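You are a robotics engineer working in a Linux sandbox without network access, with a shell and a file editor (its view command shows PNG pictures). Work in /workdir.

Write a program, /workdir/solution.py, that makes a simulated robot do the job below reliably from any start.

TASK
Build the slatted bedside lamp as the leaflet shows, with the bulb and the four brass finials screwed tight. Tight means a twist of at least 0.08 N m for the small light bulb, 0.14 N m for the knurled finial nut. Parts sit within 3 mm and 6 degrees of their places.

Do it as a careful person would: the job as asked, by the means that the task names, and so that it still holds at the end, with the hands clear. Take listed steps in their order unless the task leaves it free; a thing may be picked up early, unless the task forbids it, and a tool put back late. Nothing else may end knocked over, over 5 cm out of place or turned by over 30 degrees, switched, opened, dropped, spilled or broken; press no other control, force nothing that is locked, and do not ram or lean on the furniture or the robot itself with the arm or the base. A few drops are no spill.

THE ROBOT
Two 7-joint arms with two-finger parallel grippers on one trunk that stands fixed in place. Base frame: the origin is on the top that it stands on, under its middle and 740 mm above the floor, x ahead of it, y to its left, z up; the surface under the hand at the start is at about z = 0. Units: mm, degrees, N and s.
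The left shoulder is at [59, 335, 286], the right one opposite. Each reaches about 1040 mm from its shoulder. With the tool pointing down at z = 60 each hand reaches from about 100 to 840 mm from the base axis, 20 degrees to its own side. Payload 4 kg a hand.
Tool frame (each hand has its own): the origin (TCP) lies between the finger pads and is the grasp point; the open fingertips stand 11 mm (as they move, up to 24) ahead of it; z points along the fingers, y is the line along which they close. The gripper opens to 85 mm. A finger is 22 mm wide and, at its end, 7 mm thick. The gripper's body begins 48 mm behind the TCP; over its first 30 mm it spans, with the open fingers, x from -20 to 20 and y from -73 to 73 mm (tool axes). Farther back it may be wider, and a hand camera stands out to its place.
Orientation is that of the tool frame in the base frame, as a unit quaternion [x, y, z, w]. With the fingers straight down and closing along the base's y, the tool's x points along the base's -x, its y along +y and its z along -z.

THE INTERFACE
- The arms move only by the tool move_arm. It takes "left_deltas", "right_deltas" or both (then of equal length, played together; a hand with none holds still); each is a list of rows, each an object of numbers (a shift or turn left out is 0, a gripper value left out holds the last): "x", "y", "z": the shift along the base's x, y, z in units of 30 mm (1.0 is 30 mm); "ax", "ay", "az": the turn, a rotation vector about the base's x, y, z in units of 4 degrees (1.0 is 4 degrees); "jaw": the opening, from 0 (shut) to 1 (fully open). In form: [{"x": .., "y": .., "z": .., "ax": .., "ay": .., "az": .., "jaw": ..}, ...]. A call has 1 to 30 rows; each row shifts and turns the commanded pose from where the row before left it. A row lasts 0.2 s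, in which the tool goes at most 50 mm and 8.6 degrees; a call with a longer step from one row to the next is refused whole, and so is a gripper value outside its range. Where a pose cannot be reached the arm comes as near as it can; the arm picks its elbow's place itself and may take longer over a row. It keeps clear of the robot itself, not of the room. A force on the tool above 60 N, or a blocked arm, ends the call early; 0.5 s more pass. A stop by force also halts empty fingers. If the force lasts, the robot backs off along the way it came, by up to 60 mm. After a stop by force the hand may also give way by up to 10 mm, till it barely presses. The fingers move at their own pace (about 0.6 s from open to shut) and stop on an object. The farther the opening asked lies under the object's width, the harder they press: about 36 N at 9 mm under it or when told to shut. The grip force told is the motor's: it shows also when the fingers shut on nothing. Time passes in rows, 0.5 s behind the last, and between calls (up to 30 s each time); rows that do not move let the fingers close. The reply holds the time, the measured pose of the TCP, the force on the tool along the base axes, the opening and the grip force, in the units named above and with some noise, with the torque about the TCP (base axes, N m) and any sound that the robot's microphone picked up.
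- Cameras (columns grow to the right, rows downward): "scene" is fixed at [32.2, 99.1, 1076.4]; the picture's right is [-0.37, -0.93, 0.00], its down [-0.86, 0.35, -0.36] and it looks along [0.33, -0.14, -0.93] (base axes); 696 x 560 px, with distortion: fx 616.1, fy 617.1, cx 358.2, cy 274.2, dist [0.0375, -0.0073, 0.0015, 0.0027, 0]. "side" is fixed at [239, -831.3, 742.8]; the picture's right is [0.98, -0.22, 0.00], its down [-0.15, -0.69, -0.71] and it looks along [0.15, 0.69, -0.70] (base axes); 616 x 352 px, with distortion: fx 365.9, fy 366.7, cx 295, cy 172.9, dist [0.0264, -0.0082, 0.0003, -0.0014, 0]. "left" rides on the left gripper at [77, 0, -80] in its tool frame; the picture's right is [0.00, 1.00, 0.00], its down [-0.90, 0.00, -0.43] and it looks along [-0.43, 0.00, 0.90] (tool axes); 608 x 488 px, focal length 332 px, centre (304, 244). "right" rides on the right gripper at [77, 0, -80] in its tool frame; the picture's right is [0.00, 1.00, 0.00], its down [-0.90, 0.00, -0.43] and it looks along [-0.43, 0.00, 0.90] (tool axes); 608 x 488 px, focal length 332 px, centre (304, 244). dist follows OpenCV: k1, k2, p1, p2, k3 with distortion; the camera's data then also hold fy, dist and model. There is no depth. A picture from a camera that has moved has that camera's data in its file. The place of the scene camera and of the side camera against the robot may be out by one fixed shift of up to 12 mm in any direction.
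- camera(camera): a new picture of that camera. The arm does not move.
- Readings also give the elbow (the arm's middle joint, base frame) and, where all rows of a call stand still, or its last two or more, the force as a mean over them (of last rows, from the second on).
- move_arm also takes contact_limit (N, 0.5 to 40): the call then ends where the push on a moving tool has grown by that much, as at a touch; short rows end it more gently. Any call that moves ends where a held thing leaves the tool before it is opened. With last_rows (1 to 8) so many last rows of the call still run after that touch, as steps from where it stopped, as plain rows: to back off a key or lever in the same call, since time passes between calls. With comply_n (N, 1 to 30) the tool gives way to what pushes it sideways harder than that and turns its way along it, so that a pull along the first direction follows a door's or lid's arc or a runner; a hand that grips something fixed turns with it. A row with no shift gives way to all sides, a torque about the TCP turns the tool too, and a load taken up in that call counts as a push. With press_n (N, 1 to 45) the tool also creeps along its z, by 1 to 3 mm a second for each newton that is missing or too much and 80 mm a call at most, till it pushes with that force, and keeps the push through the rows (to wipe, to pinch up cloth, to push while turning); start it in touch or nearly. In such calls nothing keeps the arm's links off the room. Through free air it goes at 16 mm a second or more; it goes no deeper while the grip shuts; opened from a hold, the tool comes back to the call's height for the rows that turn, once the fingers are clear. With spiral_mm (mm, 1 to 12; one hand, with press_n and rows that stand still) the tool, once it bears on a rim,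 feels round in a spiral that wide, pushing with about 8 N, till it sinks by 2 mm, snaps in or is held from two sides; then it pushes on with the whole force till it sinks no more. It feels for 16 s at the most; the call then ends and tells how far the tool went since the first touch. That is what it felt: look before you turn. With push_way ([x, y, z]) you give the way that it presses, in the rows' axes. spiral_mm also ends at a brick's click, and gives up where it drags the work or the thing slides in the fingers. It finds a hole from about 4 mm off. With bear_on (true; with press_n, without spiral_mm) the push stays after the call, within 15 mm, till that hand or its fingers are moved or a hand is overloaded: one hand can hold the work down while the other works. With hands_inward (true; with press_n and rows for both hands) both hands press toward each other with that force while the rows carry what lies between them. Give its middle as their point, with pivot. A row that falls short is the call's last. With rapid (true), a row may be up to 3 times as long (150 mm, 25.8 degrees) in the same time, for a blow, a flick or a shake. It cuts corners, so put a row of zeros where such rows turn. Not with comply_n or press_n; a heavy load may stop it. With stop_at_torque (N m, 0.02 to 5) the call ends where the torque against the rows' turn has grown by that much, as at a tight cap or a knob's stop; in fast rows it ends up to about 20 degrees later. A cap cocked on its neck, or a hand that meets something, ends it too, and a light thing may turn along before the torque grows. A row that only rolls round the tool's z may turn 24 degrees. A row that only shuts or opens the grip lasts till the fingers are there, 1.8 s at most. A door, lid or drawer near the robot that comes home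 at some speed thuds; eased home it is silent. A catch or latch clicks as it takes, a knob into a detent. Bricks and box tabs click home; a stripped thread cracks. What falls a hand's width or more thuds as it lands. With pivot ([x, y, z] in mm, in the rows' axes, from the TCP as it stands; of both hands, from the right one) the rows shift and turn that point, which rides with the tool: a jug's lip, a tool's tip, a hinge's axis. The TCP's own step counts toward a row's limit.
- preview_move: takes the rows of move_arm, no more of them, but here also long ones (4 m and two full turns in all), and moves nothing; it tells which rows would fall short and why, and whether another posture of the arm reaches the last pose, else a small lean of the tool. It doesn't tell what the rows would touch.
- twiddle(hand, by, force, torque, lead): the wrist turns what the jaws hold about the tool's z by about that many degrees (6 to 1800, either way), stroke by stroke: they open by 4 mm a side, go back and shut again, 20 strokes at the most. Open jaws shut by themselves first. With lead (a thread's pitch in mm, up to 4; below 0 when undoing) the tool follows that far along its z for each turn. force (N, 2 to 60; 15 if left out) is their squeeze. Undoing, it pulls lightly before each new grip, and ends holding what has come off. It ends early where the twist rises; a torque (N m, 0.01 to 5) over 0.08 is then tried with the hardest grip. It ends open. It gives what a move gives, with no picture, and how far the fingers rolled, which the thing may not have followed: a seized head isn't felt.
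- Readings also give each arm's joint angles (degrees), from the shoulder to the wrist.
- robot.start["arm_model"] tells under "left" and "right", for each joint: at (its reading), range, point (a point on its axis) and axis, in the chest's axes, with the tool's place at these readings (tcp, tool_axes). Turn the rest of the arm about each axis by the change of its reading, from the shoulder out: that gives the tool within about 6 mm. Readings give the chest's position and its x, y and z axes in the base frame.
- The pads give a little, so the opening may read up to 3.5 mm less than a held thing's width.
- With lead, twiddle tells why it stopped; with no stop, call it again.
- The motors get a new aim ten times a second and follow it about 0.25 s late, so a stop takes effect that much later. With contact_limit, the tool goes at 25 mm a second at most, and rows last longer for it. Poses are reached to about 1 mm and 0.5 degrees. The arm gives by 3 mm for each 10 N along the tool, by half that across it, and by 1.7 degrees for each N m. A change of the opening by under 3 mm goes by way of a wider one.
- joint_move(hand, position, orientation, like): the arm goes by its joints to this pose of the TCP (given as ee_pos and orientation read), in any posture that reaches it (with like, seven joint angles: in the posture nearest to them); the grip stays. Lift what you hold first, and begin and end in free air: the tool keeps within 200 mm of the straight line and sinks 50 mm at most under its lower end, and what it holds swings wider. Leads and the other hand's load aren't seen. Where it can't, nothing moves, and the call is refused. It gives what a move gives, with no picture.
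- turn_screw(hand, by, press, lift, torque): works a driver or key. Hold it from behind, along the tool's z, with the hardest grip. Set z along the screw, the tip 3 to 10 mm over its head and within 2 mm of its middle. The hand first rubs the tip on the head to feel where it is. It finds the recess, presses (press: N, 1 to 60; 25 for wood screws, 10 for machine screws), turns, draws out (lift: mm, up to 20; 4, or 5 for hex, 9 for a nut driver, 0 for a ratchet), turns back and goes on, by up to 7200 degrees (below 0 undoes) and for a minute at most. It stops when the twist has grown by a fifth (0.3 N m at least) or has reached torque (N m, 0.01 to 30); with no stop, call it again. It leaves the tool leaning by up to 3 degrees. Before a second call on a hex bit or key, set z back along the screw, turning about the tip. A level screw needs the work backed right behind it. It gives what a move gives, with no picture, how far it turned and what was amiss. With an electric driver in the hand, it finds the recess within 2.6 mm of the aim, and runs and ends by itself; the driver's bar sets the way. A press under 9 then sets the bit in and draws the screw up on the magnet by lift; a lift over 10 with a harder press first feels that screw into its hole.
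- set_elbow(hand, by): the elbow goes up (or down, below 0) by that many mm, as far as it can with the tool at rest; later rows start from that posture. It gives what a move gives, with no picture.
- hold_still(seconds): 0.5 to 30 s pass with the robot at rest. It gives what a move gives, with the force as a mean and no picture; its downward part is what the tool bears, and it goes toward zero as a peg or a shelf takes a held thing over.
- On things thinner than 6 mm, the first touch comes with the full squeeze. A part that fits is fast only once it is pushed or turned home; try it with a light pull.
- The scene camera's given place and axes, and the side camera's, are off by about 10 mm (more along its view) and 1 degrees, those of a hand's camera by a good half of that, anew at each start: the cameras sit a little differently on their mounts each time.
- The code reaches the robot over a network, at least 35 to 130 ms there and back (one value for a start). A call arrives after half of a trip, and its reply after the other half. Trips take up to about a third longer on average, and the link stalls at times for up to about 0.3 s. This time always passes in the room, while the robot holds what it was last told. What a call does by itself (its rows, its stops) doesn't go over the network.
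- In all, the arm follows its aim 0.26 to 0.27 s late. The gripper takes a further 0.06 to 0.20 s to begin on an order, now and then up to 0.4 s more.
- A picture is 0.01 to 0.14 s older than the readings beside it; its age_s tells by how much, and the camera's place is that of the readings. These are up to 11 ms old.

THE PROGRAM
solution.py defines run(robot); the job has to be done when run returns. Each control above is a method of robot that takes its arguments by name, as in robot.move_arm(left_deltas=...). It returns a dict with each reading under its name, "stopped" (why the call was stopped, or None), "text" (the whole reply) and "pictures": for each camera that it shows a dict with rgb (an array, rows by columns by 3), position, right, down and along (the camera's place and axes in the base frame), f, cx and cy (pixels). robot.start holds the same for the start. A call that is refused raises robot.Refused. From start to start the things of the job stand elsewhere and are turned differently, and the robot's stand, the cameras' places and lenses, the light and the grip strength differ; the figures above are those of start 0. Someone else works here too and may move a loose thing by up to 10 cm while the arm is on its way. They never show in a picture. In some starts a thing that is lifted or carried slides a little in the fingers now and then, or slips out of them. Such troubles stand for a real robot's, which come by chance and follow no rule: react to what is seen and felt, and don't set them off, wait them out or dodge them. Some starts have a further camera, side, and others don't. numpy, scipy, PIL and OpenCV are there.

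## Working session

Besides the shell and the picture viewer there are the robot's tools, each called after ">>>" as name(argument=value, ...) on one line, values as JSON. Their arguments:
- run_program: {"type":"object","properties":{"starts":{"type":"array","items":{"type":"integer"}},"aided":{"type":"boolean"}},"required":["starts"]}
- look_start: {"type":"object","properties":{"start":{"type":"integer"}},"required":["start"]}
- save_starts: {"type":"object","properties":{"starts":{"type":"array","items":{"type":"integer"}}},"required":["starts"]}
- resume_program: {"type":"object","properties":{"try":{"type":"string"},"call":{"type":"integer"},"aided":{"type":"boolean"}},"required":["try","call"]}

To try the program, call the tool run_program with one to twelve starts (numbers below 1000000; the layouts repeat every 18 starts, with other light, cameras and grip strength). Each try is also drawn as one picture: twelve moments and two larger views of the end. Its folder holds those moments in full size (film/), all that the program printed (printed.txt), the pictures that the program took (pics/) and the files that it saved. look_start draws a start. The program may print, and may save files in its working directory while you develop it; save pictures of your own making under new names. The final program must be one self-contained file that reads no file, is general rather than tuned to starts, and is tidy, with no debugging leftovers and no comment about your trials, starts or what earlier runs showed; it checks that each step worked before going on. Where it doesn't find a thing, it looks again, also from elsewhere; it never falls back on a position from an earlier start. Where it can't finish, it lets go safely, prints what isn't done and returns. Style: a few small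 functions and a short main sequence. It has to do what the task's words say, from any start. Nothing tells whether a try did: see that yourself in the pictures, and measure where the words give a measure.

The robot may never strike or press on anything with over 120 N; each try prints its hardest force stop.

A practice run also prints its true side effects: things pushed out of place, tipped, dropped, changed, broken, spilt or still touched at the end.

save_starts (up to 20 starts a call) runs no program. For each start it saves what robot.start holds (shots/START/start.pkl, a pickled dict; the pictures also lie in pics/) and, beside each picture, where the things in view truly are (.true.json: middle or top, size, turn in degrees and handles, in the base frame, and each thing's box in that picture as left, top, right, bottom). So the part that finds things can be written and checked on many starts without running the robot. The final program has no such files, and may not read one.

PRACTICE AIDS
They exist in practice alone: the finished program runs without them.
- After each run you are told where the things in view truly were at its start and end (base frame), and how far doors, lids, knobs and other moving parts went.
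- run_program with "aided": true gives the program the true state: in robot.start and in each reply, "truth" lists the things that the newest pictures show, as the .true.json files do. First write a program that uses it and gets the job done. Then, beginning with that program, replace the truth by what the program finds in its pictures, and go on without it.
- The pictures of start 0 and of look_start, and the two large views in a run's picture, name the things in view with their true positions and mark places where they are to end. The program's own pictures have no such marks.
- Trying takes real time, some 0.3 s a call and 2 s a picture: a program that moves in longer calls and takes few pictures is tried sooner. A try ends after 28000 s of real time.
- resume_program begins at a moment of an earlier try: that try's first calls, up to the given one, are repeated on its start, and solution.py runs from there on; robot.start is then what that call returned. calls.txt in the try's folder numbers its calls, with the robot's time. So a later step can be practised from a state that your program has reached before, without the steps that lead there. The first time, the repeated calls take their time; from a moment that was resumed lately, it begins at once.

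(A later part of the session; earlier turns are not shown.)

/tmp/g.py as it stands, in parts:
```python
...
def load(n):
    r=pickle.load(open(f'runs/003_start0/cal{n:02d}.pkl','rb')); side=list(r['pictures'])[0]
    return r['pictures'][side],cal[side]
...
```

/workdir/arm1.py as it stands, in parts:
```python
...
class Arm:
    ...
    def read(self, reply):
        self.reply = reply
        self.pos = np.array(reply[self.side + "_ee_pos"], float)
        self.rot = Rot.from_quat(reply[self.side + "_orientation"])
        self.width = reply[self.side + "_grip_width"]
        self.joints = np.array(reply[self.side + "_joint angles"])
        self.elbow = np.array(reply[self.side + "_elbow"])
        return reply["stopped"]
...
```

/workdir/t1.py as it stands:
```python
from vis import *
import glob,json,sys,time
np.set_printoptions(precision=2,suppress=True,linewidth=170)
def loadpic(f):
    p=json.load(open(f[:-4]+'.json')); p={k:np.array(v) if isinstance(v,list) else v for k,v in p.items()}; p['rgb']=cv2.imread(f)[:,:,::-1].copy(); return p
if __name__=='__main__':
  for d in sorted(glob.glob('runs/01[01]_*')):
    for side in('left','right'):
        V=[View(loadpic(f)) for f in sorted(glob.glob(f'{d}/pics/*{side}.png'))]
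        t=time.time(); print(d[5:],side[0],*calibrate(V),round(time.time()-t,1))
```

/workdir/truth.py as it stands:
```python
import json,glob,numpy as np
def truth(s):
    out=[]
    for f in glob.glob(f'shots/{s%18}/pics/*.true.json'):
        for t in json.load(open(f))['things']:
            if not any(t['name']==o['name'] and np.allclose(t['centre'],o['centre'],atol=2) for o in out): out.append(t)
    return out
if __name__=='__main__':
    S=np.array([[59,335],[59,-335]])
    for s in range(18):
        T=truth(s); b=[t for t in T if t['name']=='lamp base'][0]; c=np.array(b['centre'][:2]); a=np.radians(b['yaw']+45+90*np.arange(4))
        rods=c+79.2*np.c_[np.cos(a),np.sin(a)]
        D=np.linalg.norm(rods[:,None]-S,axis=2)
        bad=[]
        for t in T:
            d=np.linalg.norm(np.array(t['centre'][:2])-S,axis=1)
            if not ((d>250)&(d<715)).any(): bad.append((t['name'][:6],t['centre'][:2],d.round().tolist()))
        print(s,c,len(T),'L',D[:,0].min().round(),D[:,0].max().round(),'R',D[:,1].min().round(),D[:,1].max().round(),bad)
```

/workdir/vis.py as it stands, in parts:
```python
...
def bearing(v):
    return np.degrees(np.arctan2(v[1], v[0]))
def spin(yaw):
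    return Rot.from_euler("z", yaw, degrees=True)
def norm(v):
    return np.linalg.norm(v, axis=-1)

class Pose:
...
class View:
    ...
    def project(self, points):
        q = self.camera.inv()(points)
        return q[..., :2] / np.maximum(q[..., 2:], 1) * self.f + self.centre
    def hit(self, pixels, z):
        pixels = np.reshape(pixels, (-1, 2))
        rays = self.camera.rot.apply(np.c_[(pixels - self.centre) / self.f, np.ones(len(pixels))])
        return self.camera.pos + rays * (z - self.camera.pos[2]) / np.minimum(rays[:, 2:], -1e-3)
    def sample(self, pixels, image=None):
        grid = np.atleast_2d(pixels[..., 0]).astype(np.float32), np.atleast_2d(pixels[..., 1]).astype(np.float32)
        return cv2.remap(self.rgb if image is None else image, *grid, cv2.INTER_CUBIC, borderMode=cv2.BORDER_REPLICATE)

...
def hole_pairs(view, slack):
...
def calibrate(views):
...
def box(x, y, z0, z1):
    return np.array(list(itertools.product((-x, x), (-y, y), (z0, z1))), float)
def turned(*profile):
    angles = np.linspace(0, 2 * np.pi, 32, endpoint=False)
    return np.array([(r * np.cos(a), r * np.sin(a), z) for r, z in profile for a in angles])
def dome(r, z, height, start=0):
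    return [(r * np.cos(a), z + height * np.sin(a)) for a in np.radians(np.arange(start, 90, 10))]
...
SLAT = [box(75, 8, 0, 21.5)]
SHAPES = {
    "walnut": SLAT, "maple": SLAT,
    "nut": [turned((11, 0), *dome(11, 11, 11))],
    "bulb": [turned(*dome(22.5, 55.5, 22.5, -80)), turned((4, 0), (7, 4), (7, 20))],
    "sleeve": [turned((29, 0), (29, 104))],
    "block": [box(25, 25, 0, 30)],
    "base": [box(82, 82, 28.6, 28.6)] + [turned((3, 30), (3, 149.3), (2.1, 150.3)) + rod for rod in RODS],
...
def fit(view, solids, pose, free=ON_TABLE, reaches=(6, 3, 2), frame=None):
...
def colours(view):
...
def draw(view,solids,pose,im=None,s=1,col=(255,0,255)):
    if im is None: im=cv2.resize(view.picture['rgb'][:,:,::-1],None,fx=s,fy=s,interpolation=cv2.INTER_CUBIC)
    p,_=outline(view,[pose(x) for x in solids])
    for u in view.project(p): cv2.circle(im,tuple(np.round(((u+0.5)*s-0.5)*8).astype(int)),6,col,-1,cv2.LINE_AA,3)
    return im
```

View /workdir/v/a.png

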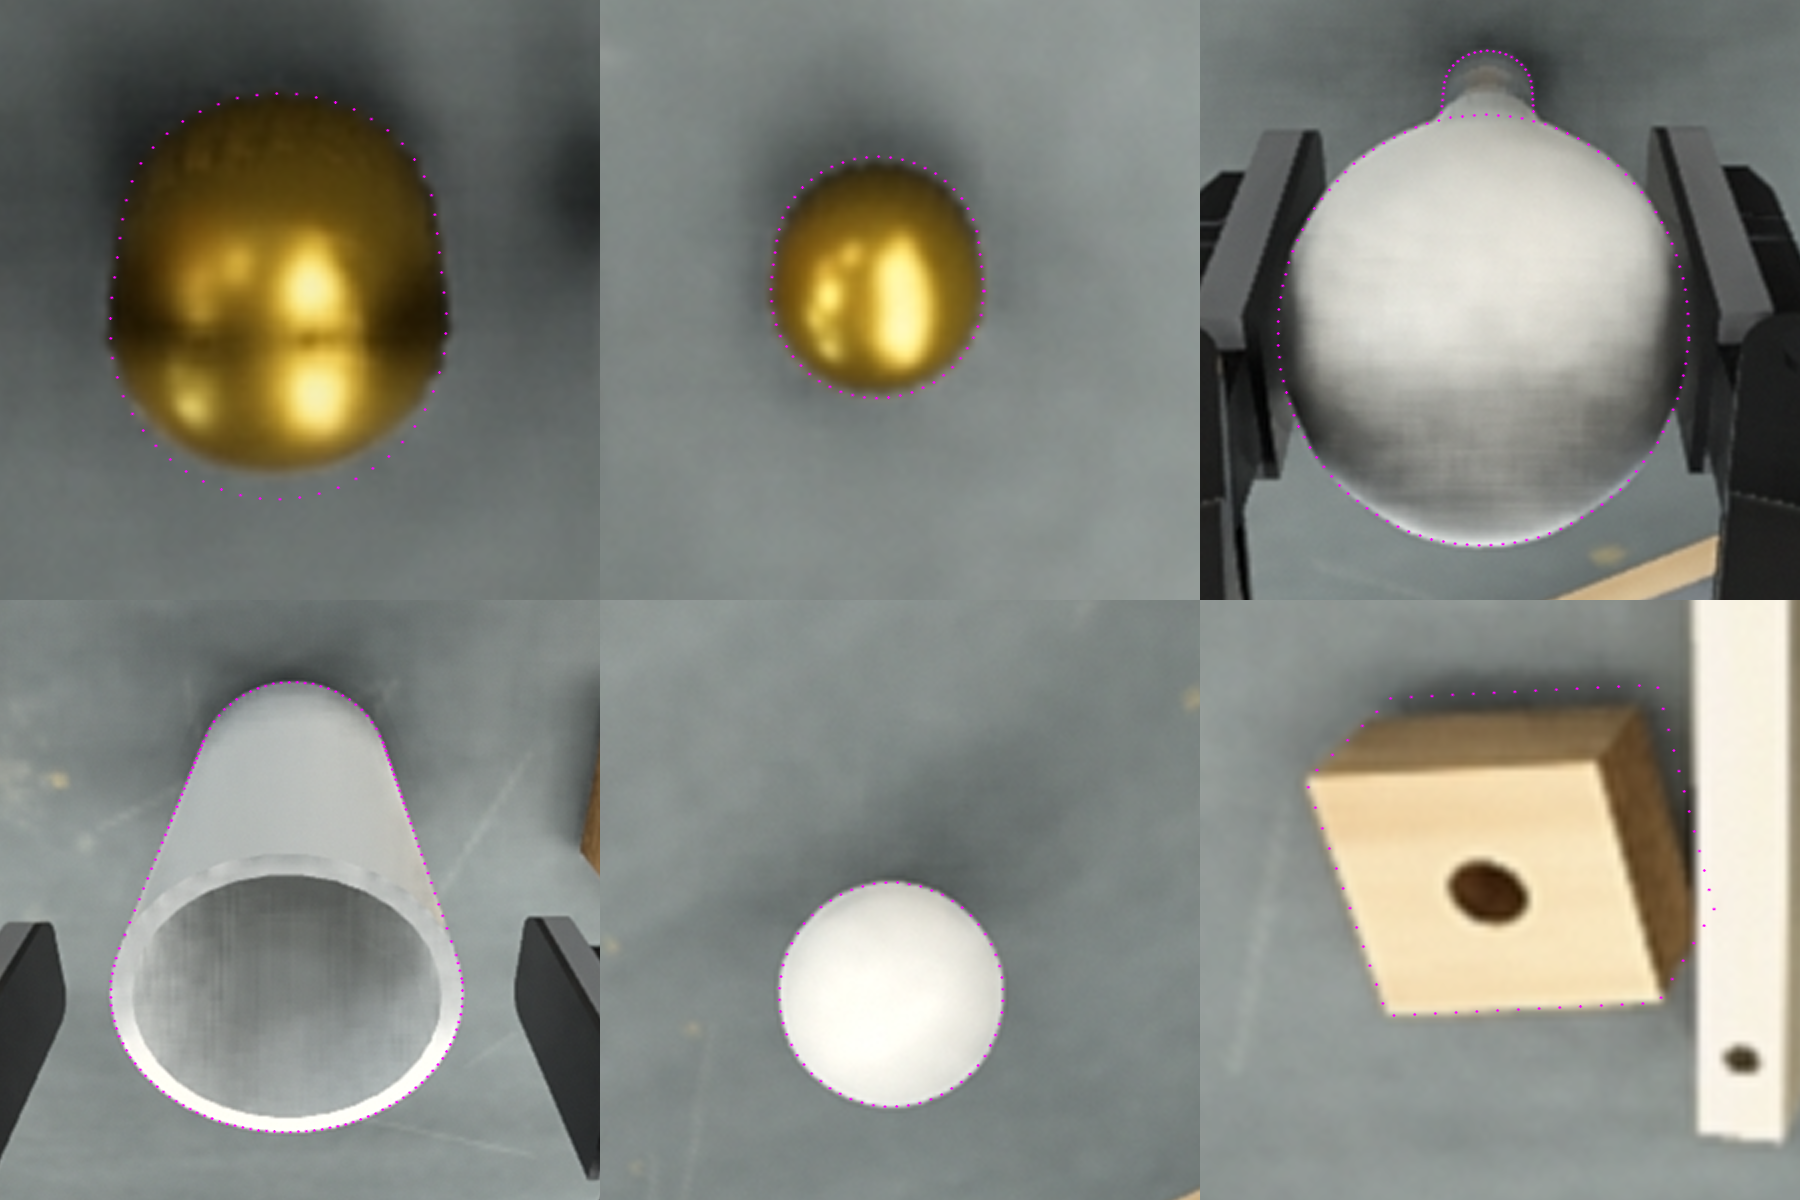

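```bash
cd /workdir && cat > t4.py <<'EOF'
from t1 import *
import pickle
cal=pickle.load(open('cal0.pkl','rb'))['right'][:6]
V=[View(loadpic(f'runs/009_start0/pics/{n}_right.png'),cal) for n in (194,196)]
res=[]
for h in (8,9,10,11,12):
  for r in (7,8,9,10,11):
    for dh in (r,r+2):
      S=[turned((10.8,0),(10.8,h),*dome(r,22-dh,dh))]
      o=[fit(v,S,Pose([493.5,-160.5,0]),reaches=(4,2,2)) for v in V]
      res.append((o[1][1],h,r,dh,o[0][0].pos[:2],o[1][0].pos[:2],o[0][1]))
for r in sorted(res,key=lambda r:-r[0])[:8]: print(*r)
V=[View(loadpic(f'runs/009_start0/pics/{n}_right.png'),cal) for n in (202,206)]+[View(loadpic('runs/005_start0/pics/040_right.png'),cal)]
res=[]
for a in (22,23,24,25):
  for h in (20,22,24,26,28,30):
      S=[box(a,a,0,h)]
      o=[fit(v,S,Pose([416,-287,0]),reaches=(10,6,3,2)) for v in V]
      res.append((sum(x[1] for x in o),a,h,[x[0].pos[:2] for x in o]))
for r in sorted(res,key=lambda r:-r[0])[:3]: print(*r)
EOF
python t4.py
```

```text
0.7833333333333333 12 7 9 [ 493.47 -161.23] [ 493.5  -162.13] 1.0
0.7833333333333333 12 8 10 [ 493.47 -161.23] [ 493.47 -162.02] 1.0
0.7666666666666667 12 7 7 [ 493.47 -161.23] [ 493.51 -162.03] 1.0
0.75 12 8 8 [ 493.47 -161.23] [ 493.5  -161.99] 1.0
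0.7333333333333333 12 9 11 [ 493.47 -161.23] [ 493.51 -161.94] 1.0
0.6833333333333333 12 9 9 [ 493.47 -161.23] [ 493.4  -161.94] 1.0
0.6666666666666666 12 10 12 [ 493.47 -161.23] [ 493.3  -161.89] 1.0
0.65 12 10 10 [ 493.45 -161.17] [ 493.44 -161.87] 0.9833333333333333
2.59608843537415 25 24 [array([ 419.88, -289.15]), array([ 419.64, -288.93]), array([ 419.  , -290.36])]
2.281186224489796 24 28 [array([ 418.46, -287.31]), array([ 418.29, -287.58]), array([ 417.79, -292.76])]
2.2367779414171167 24 26 [array([ 419.25, -288.56]), array([ 419.  , -288.53]), array([ 417.81, -291.14])]
```

```bash
cd /workdir && cat > t4.py <<'EOF'
from t1 import *
import pickle
cal=pickle.load(open('cal0.pkl','rb'))['right'][:6]
V=[View(loadpic(f'runs/009_start0/pics/{n}_right.png'),cal) for n in (194,196,202)]
res=[]
for z0,rb in ((0,10.8),(1,9.8),(2,9),(3,9),(3,7),(4,8)):
 for h in (9,10,11,12,13,14):
  for r,dh in ((7,7),(8,8),(9,9),(10,10),(10.8,22-h),(9.5,22-h)):
      S=[turned((rb,0),(10.8,z0),(10.8,h),*dome(r,22-dh,dh))]
      o=[fit(v,S,Pose([493.5,-160.5,0]),reaches=(4,2,2)) for v in V[:2]]
      res.append((o[1][1],z0,rb,h,r,dh,o[0][0].pos[:2],o[1][0].pos[:2],o[0][1],S,o[1][0]))
res.sort(key=lambda r:-r[0])
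for r in res[:10]: print(*r[:-2])
im=draw(V[1],res[0][-2],res[0][-1],s=8)[265*8:350*8,255*8:340*8]
v=View(loadpic('runs/009_start0/pics/196_right.png'),cal)
a=cv2.resize(v.picture['rgb'][295:380,110:195,::-1],None,fx=8,fy=8,interpolation=cv2.INTER_CUBIC)
b=cv2.resize(V[2].picture['rgb'][265:350,255:340,::-1],None,fx=8,fy=8,interpolation=cv2.INTER_CUBIC)
cv2.imwrite('v/a.png',(255*(np.hstack([im,a,b])/255)**0.6).astype(np.uint8))
EOF
python t4.py
```

```text
0.95 4 8 13 10.8 9 [ 493.5  -160.01] [ 493.39 -159.56] 1.0
0.9344262295081968 3 9 12 10.8 10 [ 493.47 -160.31] [ 493.42 -160.04] 0.9833333333333333
0.9344262295081968 3 7 12 10.8 10 [ 493.47 -160.31] [ 493.42 -160.04] 0.9833333333333333
0.9166666666666666 4 8 14 10.8 8 [ 493.47 -159.85] [ 493.4  -159.34] 1.0
0.9 2 9 14 9 9 [ 493.47 -160.47] [ 493.4  -160.75] 1.0
0.9 2 9 14 10 10 [ 493.47 -160.47] [ 493.41 -160.66] 1.0
0.8833333333333333 2 9 14 9.5 8 [ 493.47 -160.47] [ 493.43 -160.51] 1.0
0.8833333333333333 3 9 14 10 10 [ 493.5 -160.3] [ 493.42 -160.29] 1.0
0.8833333333333333 3 9 14 9.5 8 [ 493.5 -160.3] [ 493.44 -160.24] 1.0
0.8833333333333333 3 7 14 10 10 [ 493.5 -160.3] [ 493.42 -160.29] 1.0
```

View /workdir/v/a.png

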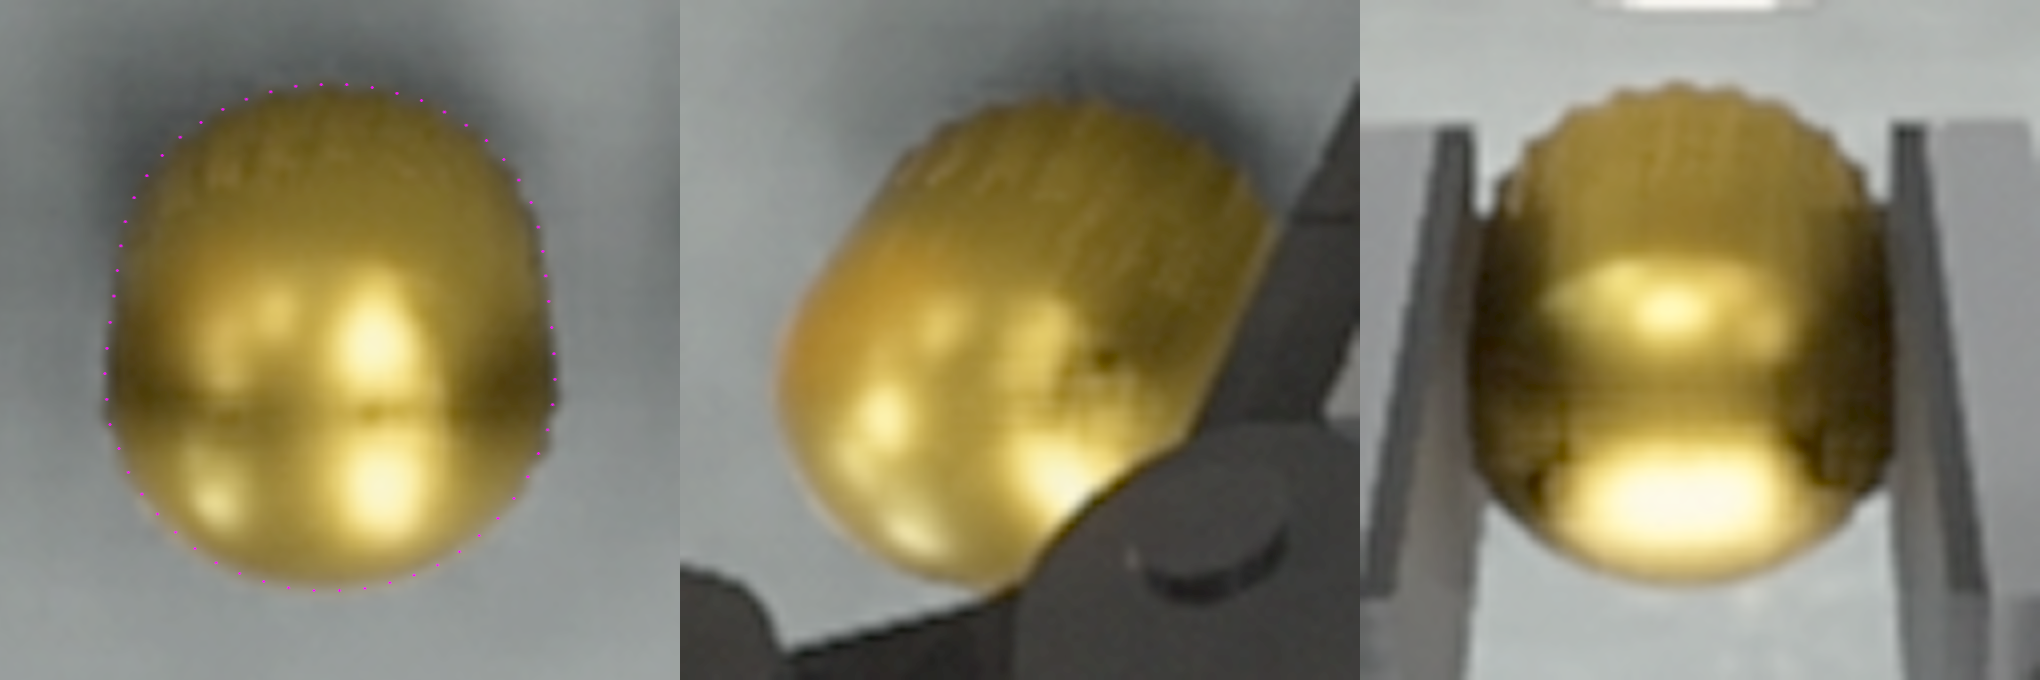

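```bash
cd /workdir && python - <<'EOF'
s=open('vis.py').read()
s=s.replace('"nut": [turned((11, 0), *dome(11, 11, 11))]','"nut": [turned((9, 0), (10.8, 2.7), (10.8, 12.5), *dome(10.6, 12, 10))]').replace('box(25, 25, 0, 30)','box(25, 25, 0, 24)')
s+='''
def blobs(view, mask, z, least, most):
    """The outlines, laid on the level z, of a mask's patches whose area there is in a range."""
    mask = cv2.morphologyEx(mask.astype(np.uint8), cv2.MORPH_OPEN, np.ones((3, 3)))
    for contour in cv2.findContours(mask, cv2.RETR_EXTERNAL, cv2.CHAIN_APPROX_SIMPLE)[0]:
        shape = view.hit(contour, z)[:, :2].astype(np.float32)
        if least < cv2.contourArea(cv2.convexHull(shape)) < most:
            middle, _, yaw = cv2.minAreaRect(shape)
            yield Pose([*middle, 0], spin(yaw))

def share(view, mask, solid):
    inside = np.zeros(mask.shape, np.uint8)
    cv2.fillConvexPoly(inside, cv2.convexHull(view.project(solid).astype(np.int32)), 1)
    return mask[inside > 0].sum() / max(1, inside.sum())

def detect(view):
    masks = colours(view)
    for pair in hole_pairs(view, 2):
        a, b = view.hit(pair, 21.5)
        pose = Pose((a + b) / 2 * [1, 1, 0], spin(bearing(b - a)))
        for kind, colour in (("walnut", "brown"), ("maple", "white")):
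            if share(view, masks[colour], pose(box(50, 6, 21.5, 21.5))) > 0.6:
                yield kind, pose, fit(view, SLAT, pose, reaches=(2,))[1]
    for kind, colour, z, least, most in (("nut", "brass", 11, 200, 900), ("bulb", "white", 52, 700, 3000), ("sleeve", "white", 60, 1200, 14000), ("block", "oak", 24, 1200, 4500), ("base", "oak", 30, 12000, 45000)):
        for guess in blobs(view, masks[colour], z, least, most):
            pose, score = fit(view, SHAPES[kind], guess, reaches=(14, 8, 4, 2))
            yield kind, pose, score * min(1, share(view, masks[colour], pose(SHAPES[kind][0])) / 0.35)
'''
open('vis.py','w').write(s)
EOF
cat > t5.py <<'EOF'
from t1 import *
from truth import truth
K={'walnut slat':'walnut','maple slat':'maple','knurled finial nut':'nut','small light bulb':'bulb','frosted sleeve':'sleeve','lamp base':'base'}
good={};bad={}
for d in sorted(glob.glob('runs/011_*')):
    T=truth(int(d.split('start')[1])); D=[]; t0=time.time()
    for side in('left','right'):
        V=[View(loadpic(f)) for f in sorted(glob.glob(f'{d}/pics/*{side}.png'))]; calibrate(V)
        for n,v in enumerate(V): D+=[(k,p,q,side[0]+str(n)) for k,p,q in detect(v)]
    used=set(); line=[]
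    for t in T:
        m=[i for i,x in enumerate(D) if x[0]==K[t['name']] and norm(x[1].pos[:2]-t['centre'][:2])<3]; used|=set(m)
        sc=sorted([D[i][2] for i in m],reverse=True); line.append(f"{K[t['name']][:2]}{sum(x>0.6 for x in sc)}/{sc[0] if sc else 0:.2f}")
    print(d[9:],round(time.time()-t0,1),' '.join(line))
    print('   ',' '.join(f"{k}{p.pos[:2].round()}{q:.2f}{n}" for i,(k,p,q,n) in enumerate(D) if i not in used and q>0.55 and k!='block'))
    print('   ',' '.join(f"{p.pos[:2].round()}{q:.2f}" for i,(k,p,q,n) in enumerate(D) if q>0.55 and k=='block'))
EOF
python t5.py
```

```text
start10 4.6 ba11/0.99 sl6/1.00 wa6/1.00 wa6/1.00 ma3/0.98 ma5/1.00 wa2/1.00 wa8/1.00 ma6/1.00 ma6/0.97 wa6/1.00 wa6/1.00 bu6/1.00 nu2/0.95 nu6/0.95 nu4/0.85
    nut[159. 181.]0.87l1 nut[693. 244.]0.69l2 nut[158. 182.]0.82l2 nut[160. 181.]0.76l3 nut[160. 181.]0.74l4 nut[159. 182.]0.76l5 nut[158. 181.]0.60l6 nut[159. 182.]0.73r3 nut[158. 182.]0.80r4
    [ 472. -341.]0.73 [ 471. -340.]0.82 [ 471. -339.]0.95 [ 473. -339.]0.68
start12 4.5 ba7/0.98 sl6/1.00 wa6/1.00 wa6/1.00 ma3/0.98 ma4/0.99 wa5/1.00 wa6/1.00 ma5/0.97 ma8/1.00 wa3/1.00 wa6/1.00 bu11/1.00 nu8/0.87 nu7/0.97 nu8/1.00
    nut[447.   1.]0.82l0 nut[444.   2.]0.59l1 nut[446.   2.]0.72l3 nut[447.   1.]0.74l4 sleeve[732.  38.]0.56l4 nut[448.   3.]0.77r0 nut[446.   3.]0.60r1 nut[448.   3.]0.92r3 nut[448.   3.]0.75r4 nut[448.   4.]0.88r6
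    [ 299. -102.]0.66 [208. -87.]0.62 [893. 324.]0.59 [ 471. -339.]0.66 [ 470. -338.]0.82 [ 470. -339.]0.92 [ 470. -338.]0.95 [ 471. -339.]0.75 [ 472. -338.]0.68 [ 470. -338.]0.72 [ 471. -339.]0.67
start14 5.3 ba12/1.00 sl8/1.00 wa2/0.99 wa6/1.00 ma5/0.99 ma8/1.00 wa4/1.00 wa6/0.99 ma3/1.00 ma5/0.99 wa6/1.00 wa6/0.97 bu7/1.00 nu2/0.74 nu2/0.79 nu6/1.00
    nut[481. 180.]0.61l1 nut[481. 180.]0.92l2 nut[481. 180.]0.70l3 nut[481. 180.]0.88l5 nut[398. 291.]0.68l7 nut[481. 179.]0.62l7 nut[480. 181.]0.98r1 nut[480. 181.]0.82r4
    [ 470. -141.]0.93 [ 470. -140.]1.00 [939. 380.]0.56 [ 469. -140.]0.94 [ 469. -141.]0.93 [ 469. -140.]1.00 [ 470. -141.]0.77 [318.  -4.]0.70 [ 470. -141.]0.88
start17 5.3 ba8/0.96 sl4/1.00 wa8/1.00 wa5/1.00 ma1/1.00 ma2/0.98 wa6/0.97 wa3/0.99 ma4/0.99 ma3/1.00 wa8/1.00 wa3/0.99 bu7/1.00 nu5/1.00 nu6/0.81 nu5/0.86
    nut[496.   9.]0.67l1 nut[ 497. -227.]0.70l1 nut[372.  29.]0.69l3 nut[ 499. -233.]1.00l4 nut[ 499. -231.]0.95r0 nut[ 499. -234.]0.71r1 nut[ 495. -232.]0.60r2 nut[ 499. -233.]0.62r3 nut[ 498. -232.]1.00r5 nut[ 496. -234.]0.57r6 nut[ 498. -233.]0.73r7
    [ 471. -440.]0.90 [ 471. -440.]0.88 [ 471. -447.]0.93 [ 471. -440.]0.77
start21 5.2 ba7/0.96 sl6/1.00 wa7/1.00 wa7/1.00 ma4/1.00 ma4/1.00 wa4/0.99 wa4/0.99 ma6/1.00 ma6/1.00 wa3/1.00 wa5/0.98 bu8/1.00 nu6/0.98 nu4/1.00 nu8/1.00
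    nut[688. 252.]0.65l0 sleeve[744. 277.]0.62l0 nut[478.  79.]0.63l1 nut[478.  79.]0.92l3 sleeve[762. 254.]0.56l4 nut[479.  78.]0.90l5 nut[ 441. -105.]0.78l6 nut[478.  78.]0.60l6 nut[479.  80.]0.78r0 nut[479.  79.]0.73r6
    [ 328. -125.]0.55 [325. -89.]0.90 [ 471. -340.]0.98 [ 470. -338.]0.72 [ 470. -339.]0.75 [ 472. -339.]0.70
start27 4.7 ba9/0.98 sl7/1.00 wa5/1.00 wa9/1.00 ma6/1.00 ma5/1.00 wa8/1.00 wa7/1.00 ma7/1.00 ma3/0.99 wa6/1.00 wa8/0.99 bu6/1.00 nu5/0.97 nu8/0.97 nu6/0.83
    nut[508.  55.]0.62l0 nut[509.  56.]0.85l1 nut[693. 279.]0.75l2 nut[508.  56.]0.87l3 nut[ 299. -140.]0.56l4 nut[508.  56.]0.65l4 nut[507.  58.]0.60l5 nut[507. -74.]0.68l6 nut[508.  57.]0.62r0 nut[509.  57.]0.60r1 nut[508.  55.]0.64r4 nut[508.  57.]0.55r6
    [ 474. -241.]0.70 [934.  34.]0.63 [ 470. -241.]0.95 [ 470. -240.]0.97 [ 470. -241.]1.00 [ 470. -240.]0.60 [ 471. -241.]0.63
start6 4.2 ba8/0.98 sl3/1.00 wa7/0.99 wa9/1.00 ma3/0.94 ma5/0.97 wa10/1.00 wa3/1.00 ma3/1.00 ma1/0.98 wa3/1.00 wa6/0.99 bu5/0.93 nu8/1.00 nu6/0.85 nu6/0.93
    nut[ 499. -197.]0.68l0 nut[ 499. -196.]0.62l1 nut[528. 101.]0.64l2 nut[ 499. -197.]0.72l4 nut[ 495. -117.]0.73l6 nut[ 499. -195.]0.82r0 nut[ 298. -257.]0.64r0 nut[ 498. -196.]0.60r1 nut[ 499. -196.]0.80r2 nut[ 499. -196.]0.82r3 nut[ 499. -196.]0.98r5 nut[ 499. -195.]0.68r6 nut[ 498. -194.]0.70r7
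    [ 310. -171.]0.67 [ 473. -439.]0.73 [ 470. -445.]0.59 [ 471. -439.]0.77
start7 5.9 ba10/0.99 sl7/1.00 wa7/1.00 wa7/1.00 ma5/1.00 ma6/1.00 wa9/1.00 wa6/1.00 ma3/1.00 ma4/1.00 wa1/0.99 wa2/0.97 bu6/0.86 nu3/1.00 nu7/1.00 nu4/1.00
    nut[148. 337.]1.00l1 nut[149. 336.]0.62l2 nut[150. 336.]0.71l5 nut[149. 336.]0.58l6 nut[149. 335.]0.69l7
    [846. 375.]0.84 [ 421. -290.]0.82 [ 422. -302.]0.64 [ 420. -290.]0.78 [ 419. -291.]0.95 [ 420. -291.]0.77 [ 420. -292.]0.97
```

```bash
cd /workdir && python - <<'EOF'
s=open('vis.py').read()
s=s.replace('reaches=(14, 8, 4, 2))','reaches=(2, 2) if kind == "nut" else (14, 8, 4, 2))')
s+='''
CELL, CORNER = 3, np.array([-99, -900])
GRID = np.dstack(np.meshgrid(np.arange(-99, 800, CELL), np.arange(-900, 700, CELL), indexing="ij"))
def leaflet(views):
    white, seen = np.zeros((2, *GRID.shape[:2]), np.float32)
    for view in views:
        pixels = view.project(np.pad(GRID.reshape(-1, 2), ((0, 0), (0, 1)))).reshape(GRID.shape)
        inside = (pixels > 0).all(2) & (pixels < [2 * view.centre[0], 280]).all(2)
        white += inside * view.sample(pixels, colours(view)["white"].astype(np.float32))
        seen += inside
    paper = cv2.blur(white / (seen + 0.1), (15, 15)) * (GRID[..., 0] > 400) > 0.4
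    patch = max(cv2.findContours(paper.astype(np.uint8), cv2.RETR_EXTERNAL, cv2.CHAIN_APPROX_SIMPLE)[0], key=cv2.contourArea)
    return white/(seen+0.1), patch
'''
open('vis.py','w').write(s)
EOF
cat > t6.py <<'EOF'
from t1 import *
ims=[]
for d in sorted(glob.glob('runs/011_*')):
    A=[]
    for side in('left','right'):
        V=[View(loadpic(f)) for f in sorted(glob.glob(f'{d}/pics/*{side}.png'))]; calibrate(V); A+=V
    w,p=leaflet(A); im=cv2.cvtColor((np.clip(w,0,1)*255).astype(np.uint8),cv2.COLOR_GRAY2BGR); cv2.polylines(im,[p],True,(0,0,255)); ims.append(im)
cv2.imwrite('v/a.png',np.vstack([np.hstack(ims[i:i+2]) for i in (0,2,4,6)]))
EOF
python t6.py; python t5.py | grep -v '^    \['
```

```text
start10 3.8 ba11/0.99 sl6/1.00 wa6/1.00 wa6/1.00 ma3/0.98 ma5/1.00 wa2/1.00 wa8/1.00 ma6/1.00 ma6/0.97 wa6/1.00 wa6/1.00 bu6/1.00 nu8/1.00 nu11/0.92 nu6/0.96
    nut[158. 181.]0.93l1 nut[158. 182.]0.83l2 nut[159. 182.]0.72l4 nut[157. 181.]0.60l5 nut[158. 182.]0.62l6 nut[159. 181.]0.65l7 nut[ 513. -103.]0.57r1 nut[159. 181.]0.73r3 nut[158. 182.]0.79r4
start12 4.0 ba7/0.98 sl6/1.00 wa6/1.00 wa6/1.00 ma3/0.98 ma4/0.99 wa5/1.00 wa6/1.00 ma5/0.97 ma8/1.00 wa3/1.00 wa6/1.00 bu11/1.00 nu7/0.92 nu9/1.00 nu11/1.00
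    nut[447.   1.]0.82l0 nut[447.   2.]0.88l1 nut[447.   2.]0.93l3 nut[447.   1.]0.70l4 sleeve[732.  38.]0.56l4 nut[447.   1.]0.71l6 nut[448.   3.]0.87r0 nut[448.   3.]0.93r1 nut[448.   3.]0.92r3 nut[448.   3.]0.78r4 nut[448.   4.]0.92r6
start14 4.0 ba12/1.00 sl8/1.00 wa2/0.99 wa6/1.00 ma5/0.99 ma8/1.00 wa4/1.00 wa6/0.99 ma3/1.00 ma5/0.99 wa6/1.00 wa6/0.97 bu7/1.00 nu2/0.67 nu7/0.77 nu9/1.00
    nut[481. 180.]0.68l0 nut[481. 180.]0.65l1 nut[481. 180.]0.93l2 nut[481. 180.]0.75l3 nut[481. 180.]0.88l5 nut[481. 179.]0.60l6 nut[481. 179.]0.62l7 nut[480. 181.]0.83r1 nut[480. 181.]0.82r4
start17 3.7 ba8/0.96 sl4/1.00 wa8/1.00 wa5/1.00 ma1/1.00 ma2/0.98 wa6/0.97 wa3/0.99 ma4/0.99 ma3/1.00 wa8/1.00 wa3/0.99 bu7/1.00 nu9/0.98 nu8/0.97 nu8/0.91
    nut[ 499. -232.]0.68l0 nut[ 497. -227.]0.67l1 nut[ 499. -226.]0.63l4 nut[ 499. -231.]0.90r0 nut[ 499. -234.]0.62r1 nut[ 499. -233.]0.84r2 nut[ 499. -233.]0.88r3 nut[494.   6.]0.68r3 nut[ 493. -232.]0.56r5 nut[ 499. -233.]0.80r6 nut[ 498. -233.]0.83r7
start21 3.7 ba7/0.96 sl6/1.00 wa7/1.00 wa7/1.00 ma4/1.00 ma4/1.00 wa4/0.99 wa4/0.99 ma6/1.00 ma6/1.00 wa3/1.00 wa5/0.98 bu8/1.00 nu6/0.95 nu8/1.00 nu11/0.90
    nut[687. 251.]0.58l0 nut[479.  78.]0.87l0 sleeve[744. 277.]0.62l0 nut[479.  79.]0.72l1 nut[478.  79.]0.92l3 nut[478.  78.]0.60l4 sleeve[762. 254.]0.56l4 nut[478.  78.]0.90l5 nut[478.  78.]0.67l6 nut[479.  79.]0.85r0 nut[480.  79.]0.82r1 nut[479.  79.]0.83r4 nut[480.  79.]0.64r6
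start27 3.6 ba9/0.98 sl7/1.00 wa5/1.00 wa9/1.00 ma6/1.00 ma5/1.00 wa8/1.00 wa7/1.00 ma7/1.00 ma3/0.99 wa6/1.00 wa8/0.99 bu6/1.00 nu6/0.93 nu7/1.00 nu7/0.84
    nut[508.  56.]0.64l0 nut[509.  56.]0.70l1 nut[515. 391.]0.60l3 nut[508.  56.]0.88l3 nut[508.  56.]0.67l4 nut[507.  58.]0.61l5 nut[507. -74.]0.68l6 nut[508.  55.]0.64l6 nut[508.  57.]0.66r0 nut[509.  57.]0.78r1 nut[508.  57.]0.55r4 nut[509.  58.]0.62r6
start6 3.3 ba8/0.98 sl3/1.00 wa7/0.99 wa9/1.00 ma3/0.94 ma5/0.97 wa10/1.00 wa3/1.00 ma3/1.00 ma1/0.98 wa3/1.00 wa6/0.99 bu5/0.93 nu7/0.98 nu7/0.85 nu8/0.87
    nut[ 499. -197.]0.66l0 nut[ 499. -197.]0.73l4 nut[ 495. -117.]0.72l6 nut[ 499. -195.]0.83r0 nut[ 498. -196.]0.60r1 nut[ 499. -196.]0.82r2 nut[ 499. -196.]0.82r3 nut[ 499. -196.]0.98r5 nut[ 499. -195.]0.80r6 nut[ 498. -194.]0.72r7
start7 4.1 ba10/0.99 sl7/1.00 wa7/1.00 wa7/1.00 ma5/1.00 ma6/1.00 wa9/1.00 wa6/1.00 ma3/1.00 ma4/1.00 wa1/0.99 wa2/0.97 bu6/0.86 nu6/0.96 nu12/1.00 nu6/0.88
    nut[149. 336.]0.77l2 nut[149. 336.]0.62l3 nut[150. 336.]0.78l4 nut[149. 336.]0.60l5 nut[149. 336.]0.88l6 nut[150. 337.]0.65l7
```

View /workdir/v/a.png

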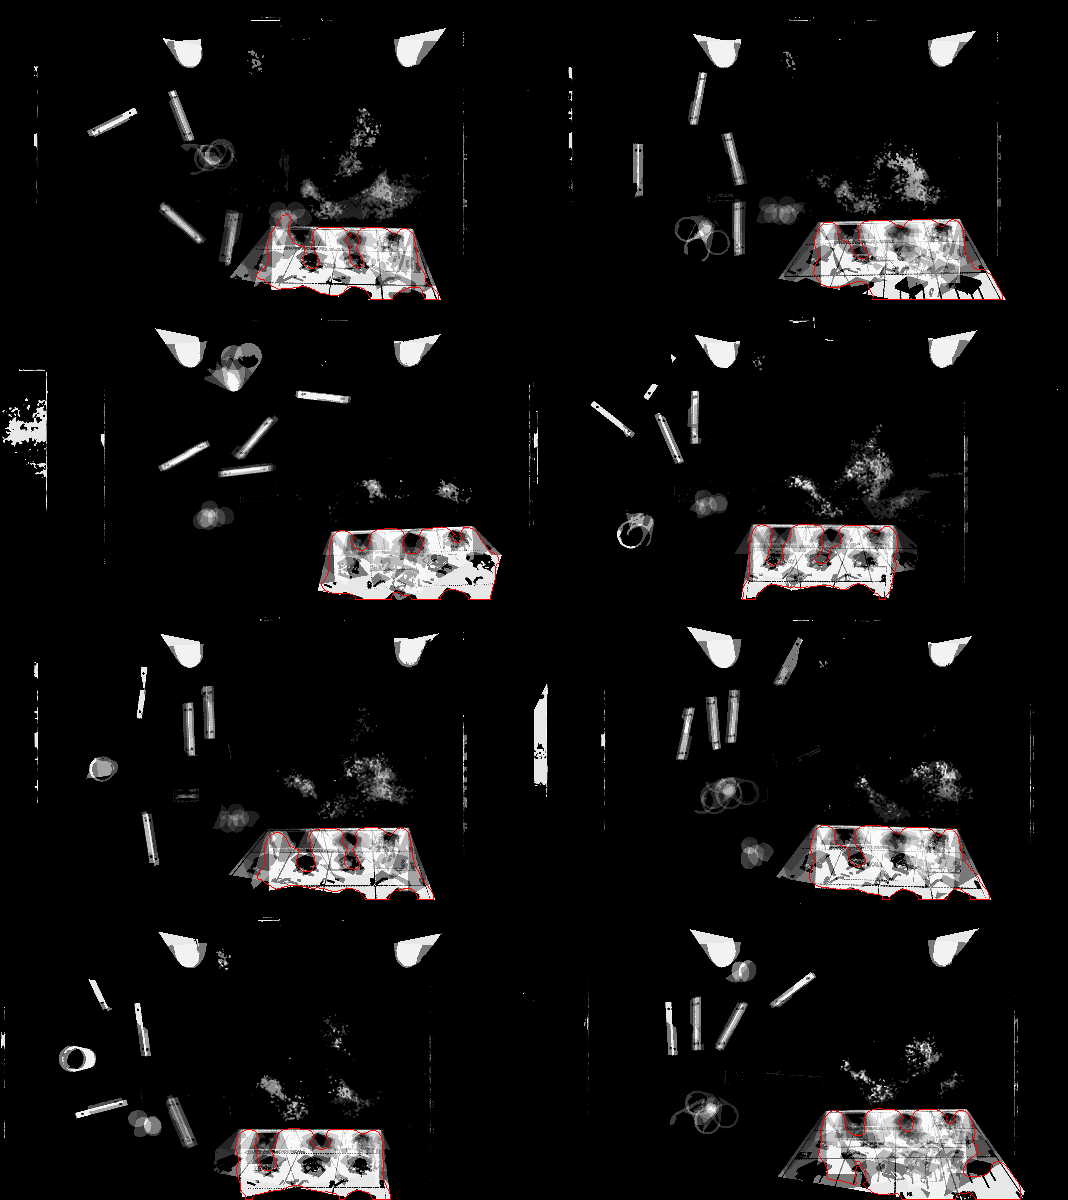

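```bash
cd /workdir && cat > t7.py <<'EOF'
from t1 import *
for d,c in (('runs/011_start17',[572,17]),('runs/011_start7',[531,185])):
    A=[]
    for side in('left','right'):
        V=[View(loadpic(f)) for f in sorted(glob.glob(f'{d}/pics/*{side}.png'))]; calibrate(V); A+=V
    res=[]
    for w in (205,210,215,220):
      for lean in (15,20,25,30,35,40):
        for L in (290,):
            S=[np.array([[u*L*np.sin(np.radians(lean)),y*w,2+u*L*np.cos(np.radians(lean))] for u in(0,1) for y in(-1,1)])]
            o=[fit(v,S,Pose([*c,0]),reaches=(14,8,4,2)) for v in A]; b=max(o,key=lambda x:x[1])
            res.append((sum(x[1] for x in o),w,lean,L,b[0].pos,b[0].rot.as_rotvec(degrees=True)[2],b[1]))
    for r in sorted(res,key=lambda r:-r[0])[:3]: print(*r)
    r=max(res,key=lambda r:r[0]); w,lean=r[1:3]
    for L in range(260,340,10):
        S=[np.array([[u*L*np.sin(np.radians(lean)),y*w,2+u*L*np.cos(np.radians(lean))] for u in(0,1) for y in(-1,1)])]
        print(L,round(sum(fit(v,S,Pose(r[4],spin(r[5])),reaches=(4,2))[1] for v in A),2),end='; ')
    print()
EOF
python t7.py
```

```text
6.5654254701419195 205 30 290 [573.07   9.26   0.  ] -0.38710607788535284 0.9565217391304348
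6.24124392671405 205 35 290 [572.97   8.4    0.  ] -0.35146289291359456 0.92
6.230321712299003 205 25 290 [572.92  10.07   0.  ] -0.3324383016484517 0.9090909090909091
260 5.89; 270 5.93; 280 5.75; 290 5.71; 300 5.74; 310 4.44; 320 4.41; 330 4.34; 
9.40699173993247 205 30 290 [528.   191.55   0.  ] 0.6028953607270233 1.0
9.33791984013464 215 30 290 [528.12 181.46   0.  ] 0.6320787527510094 1.0
9.328752219178924 210 30 290 [528.03 186.58   0.  ] 0.5982230044358495 1.0
260 8.46; 270 8.64; 280 8.55; 290 8.74; 300 8.7; 310 8.85; 320 8.69; 330 8.72; 
```

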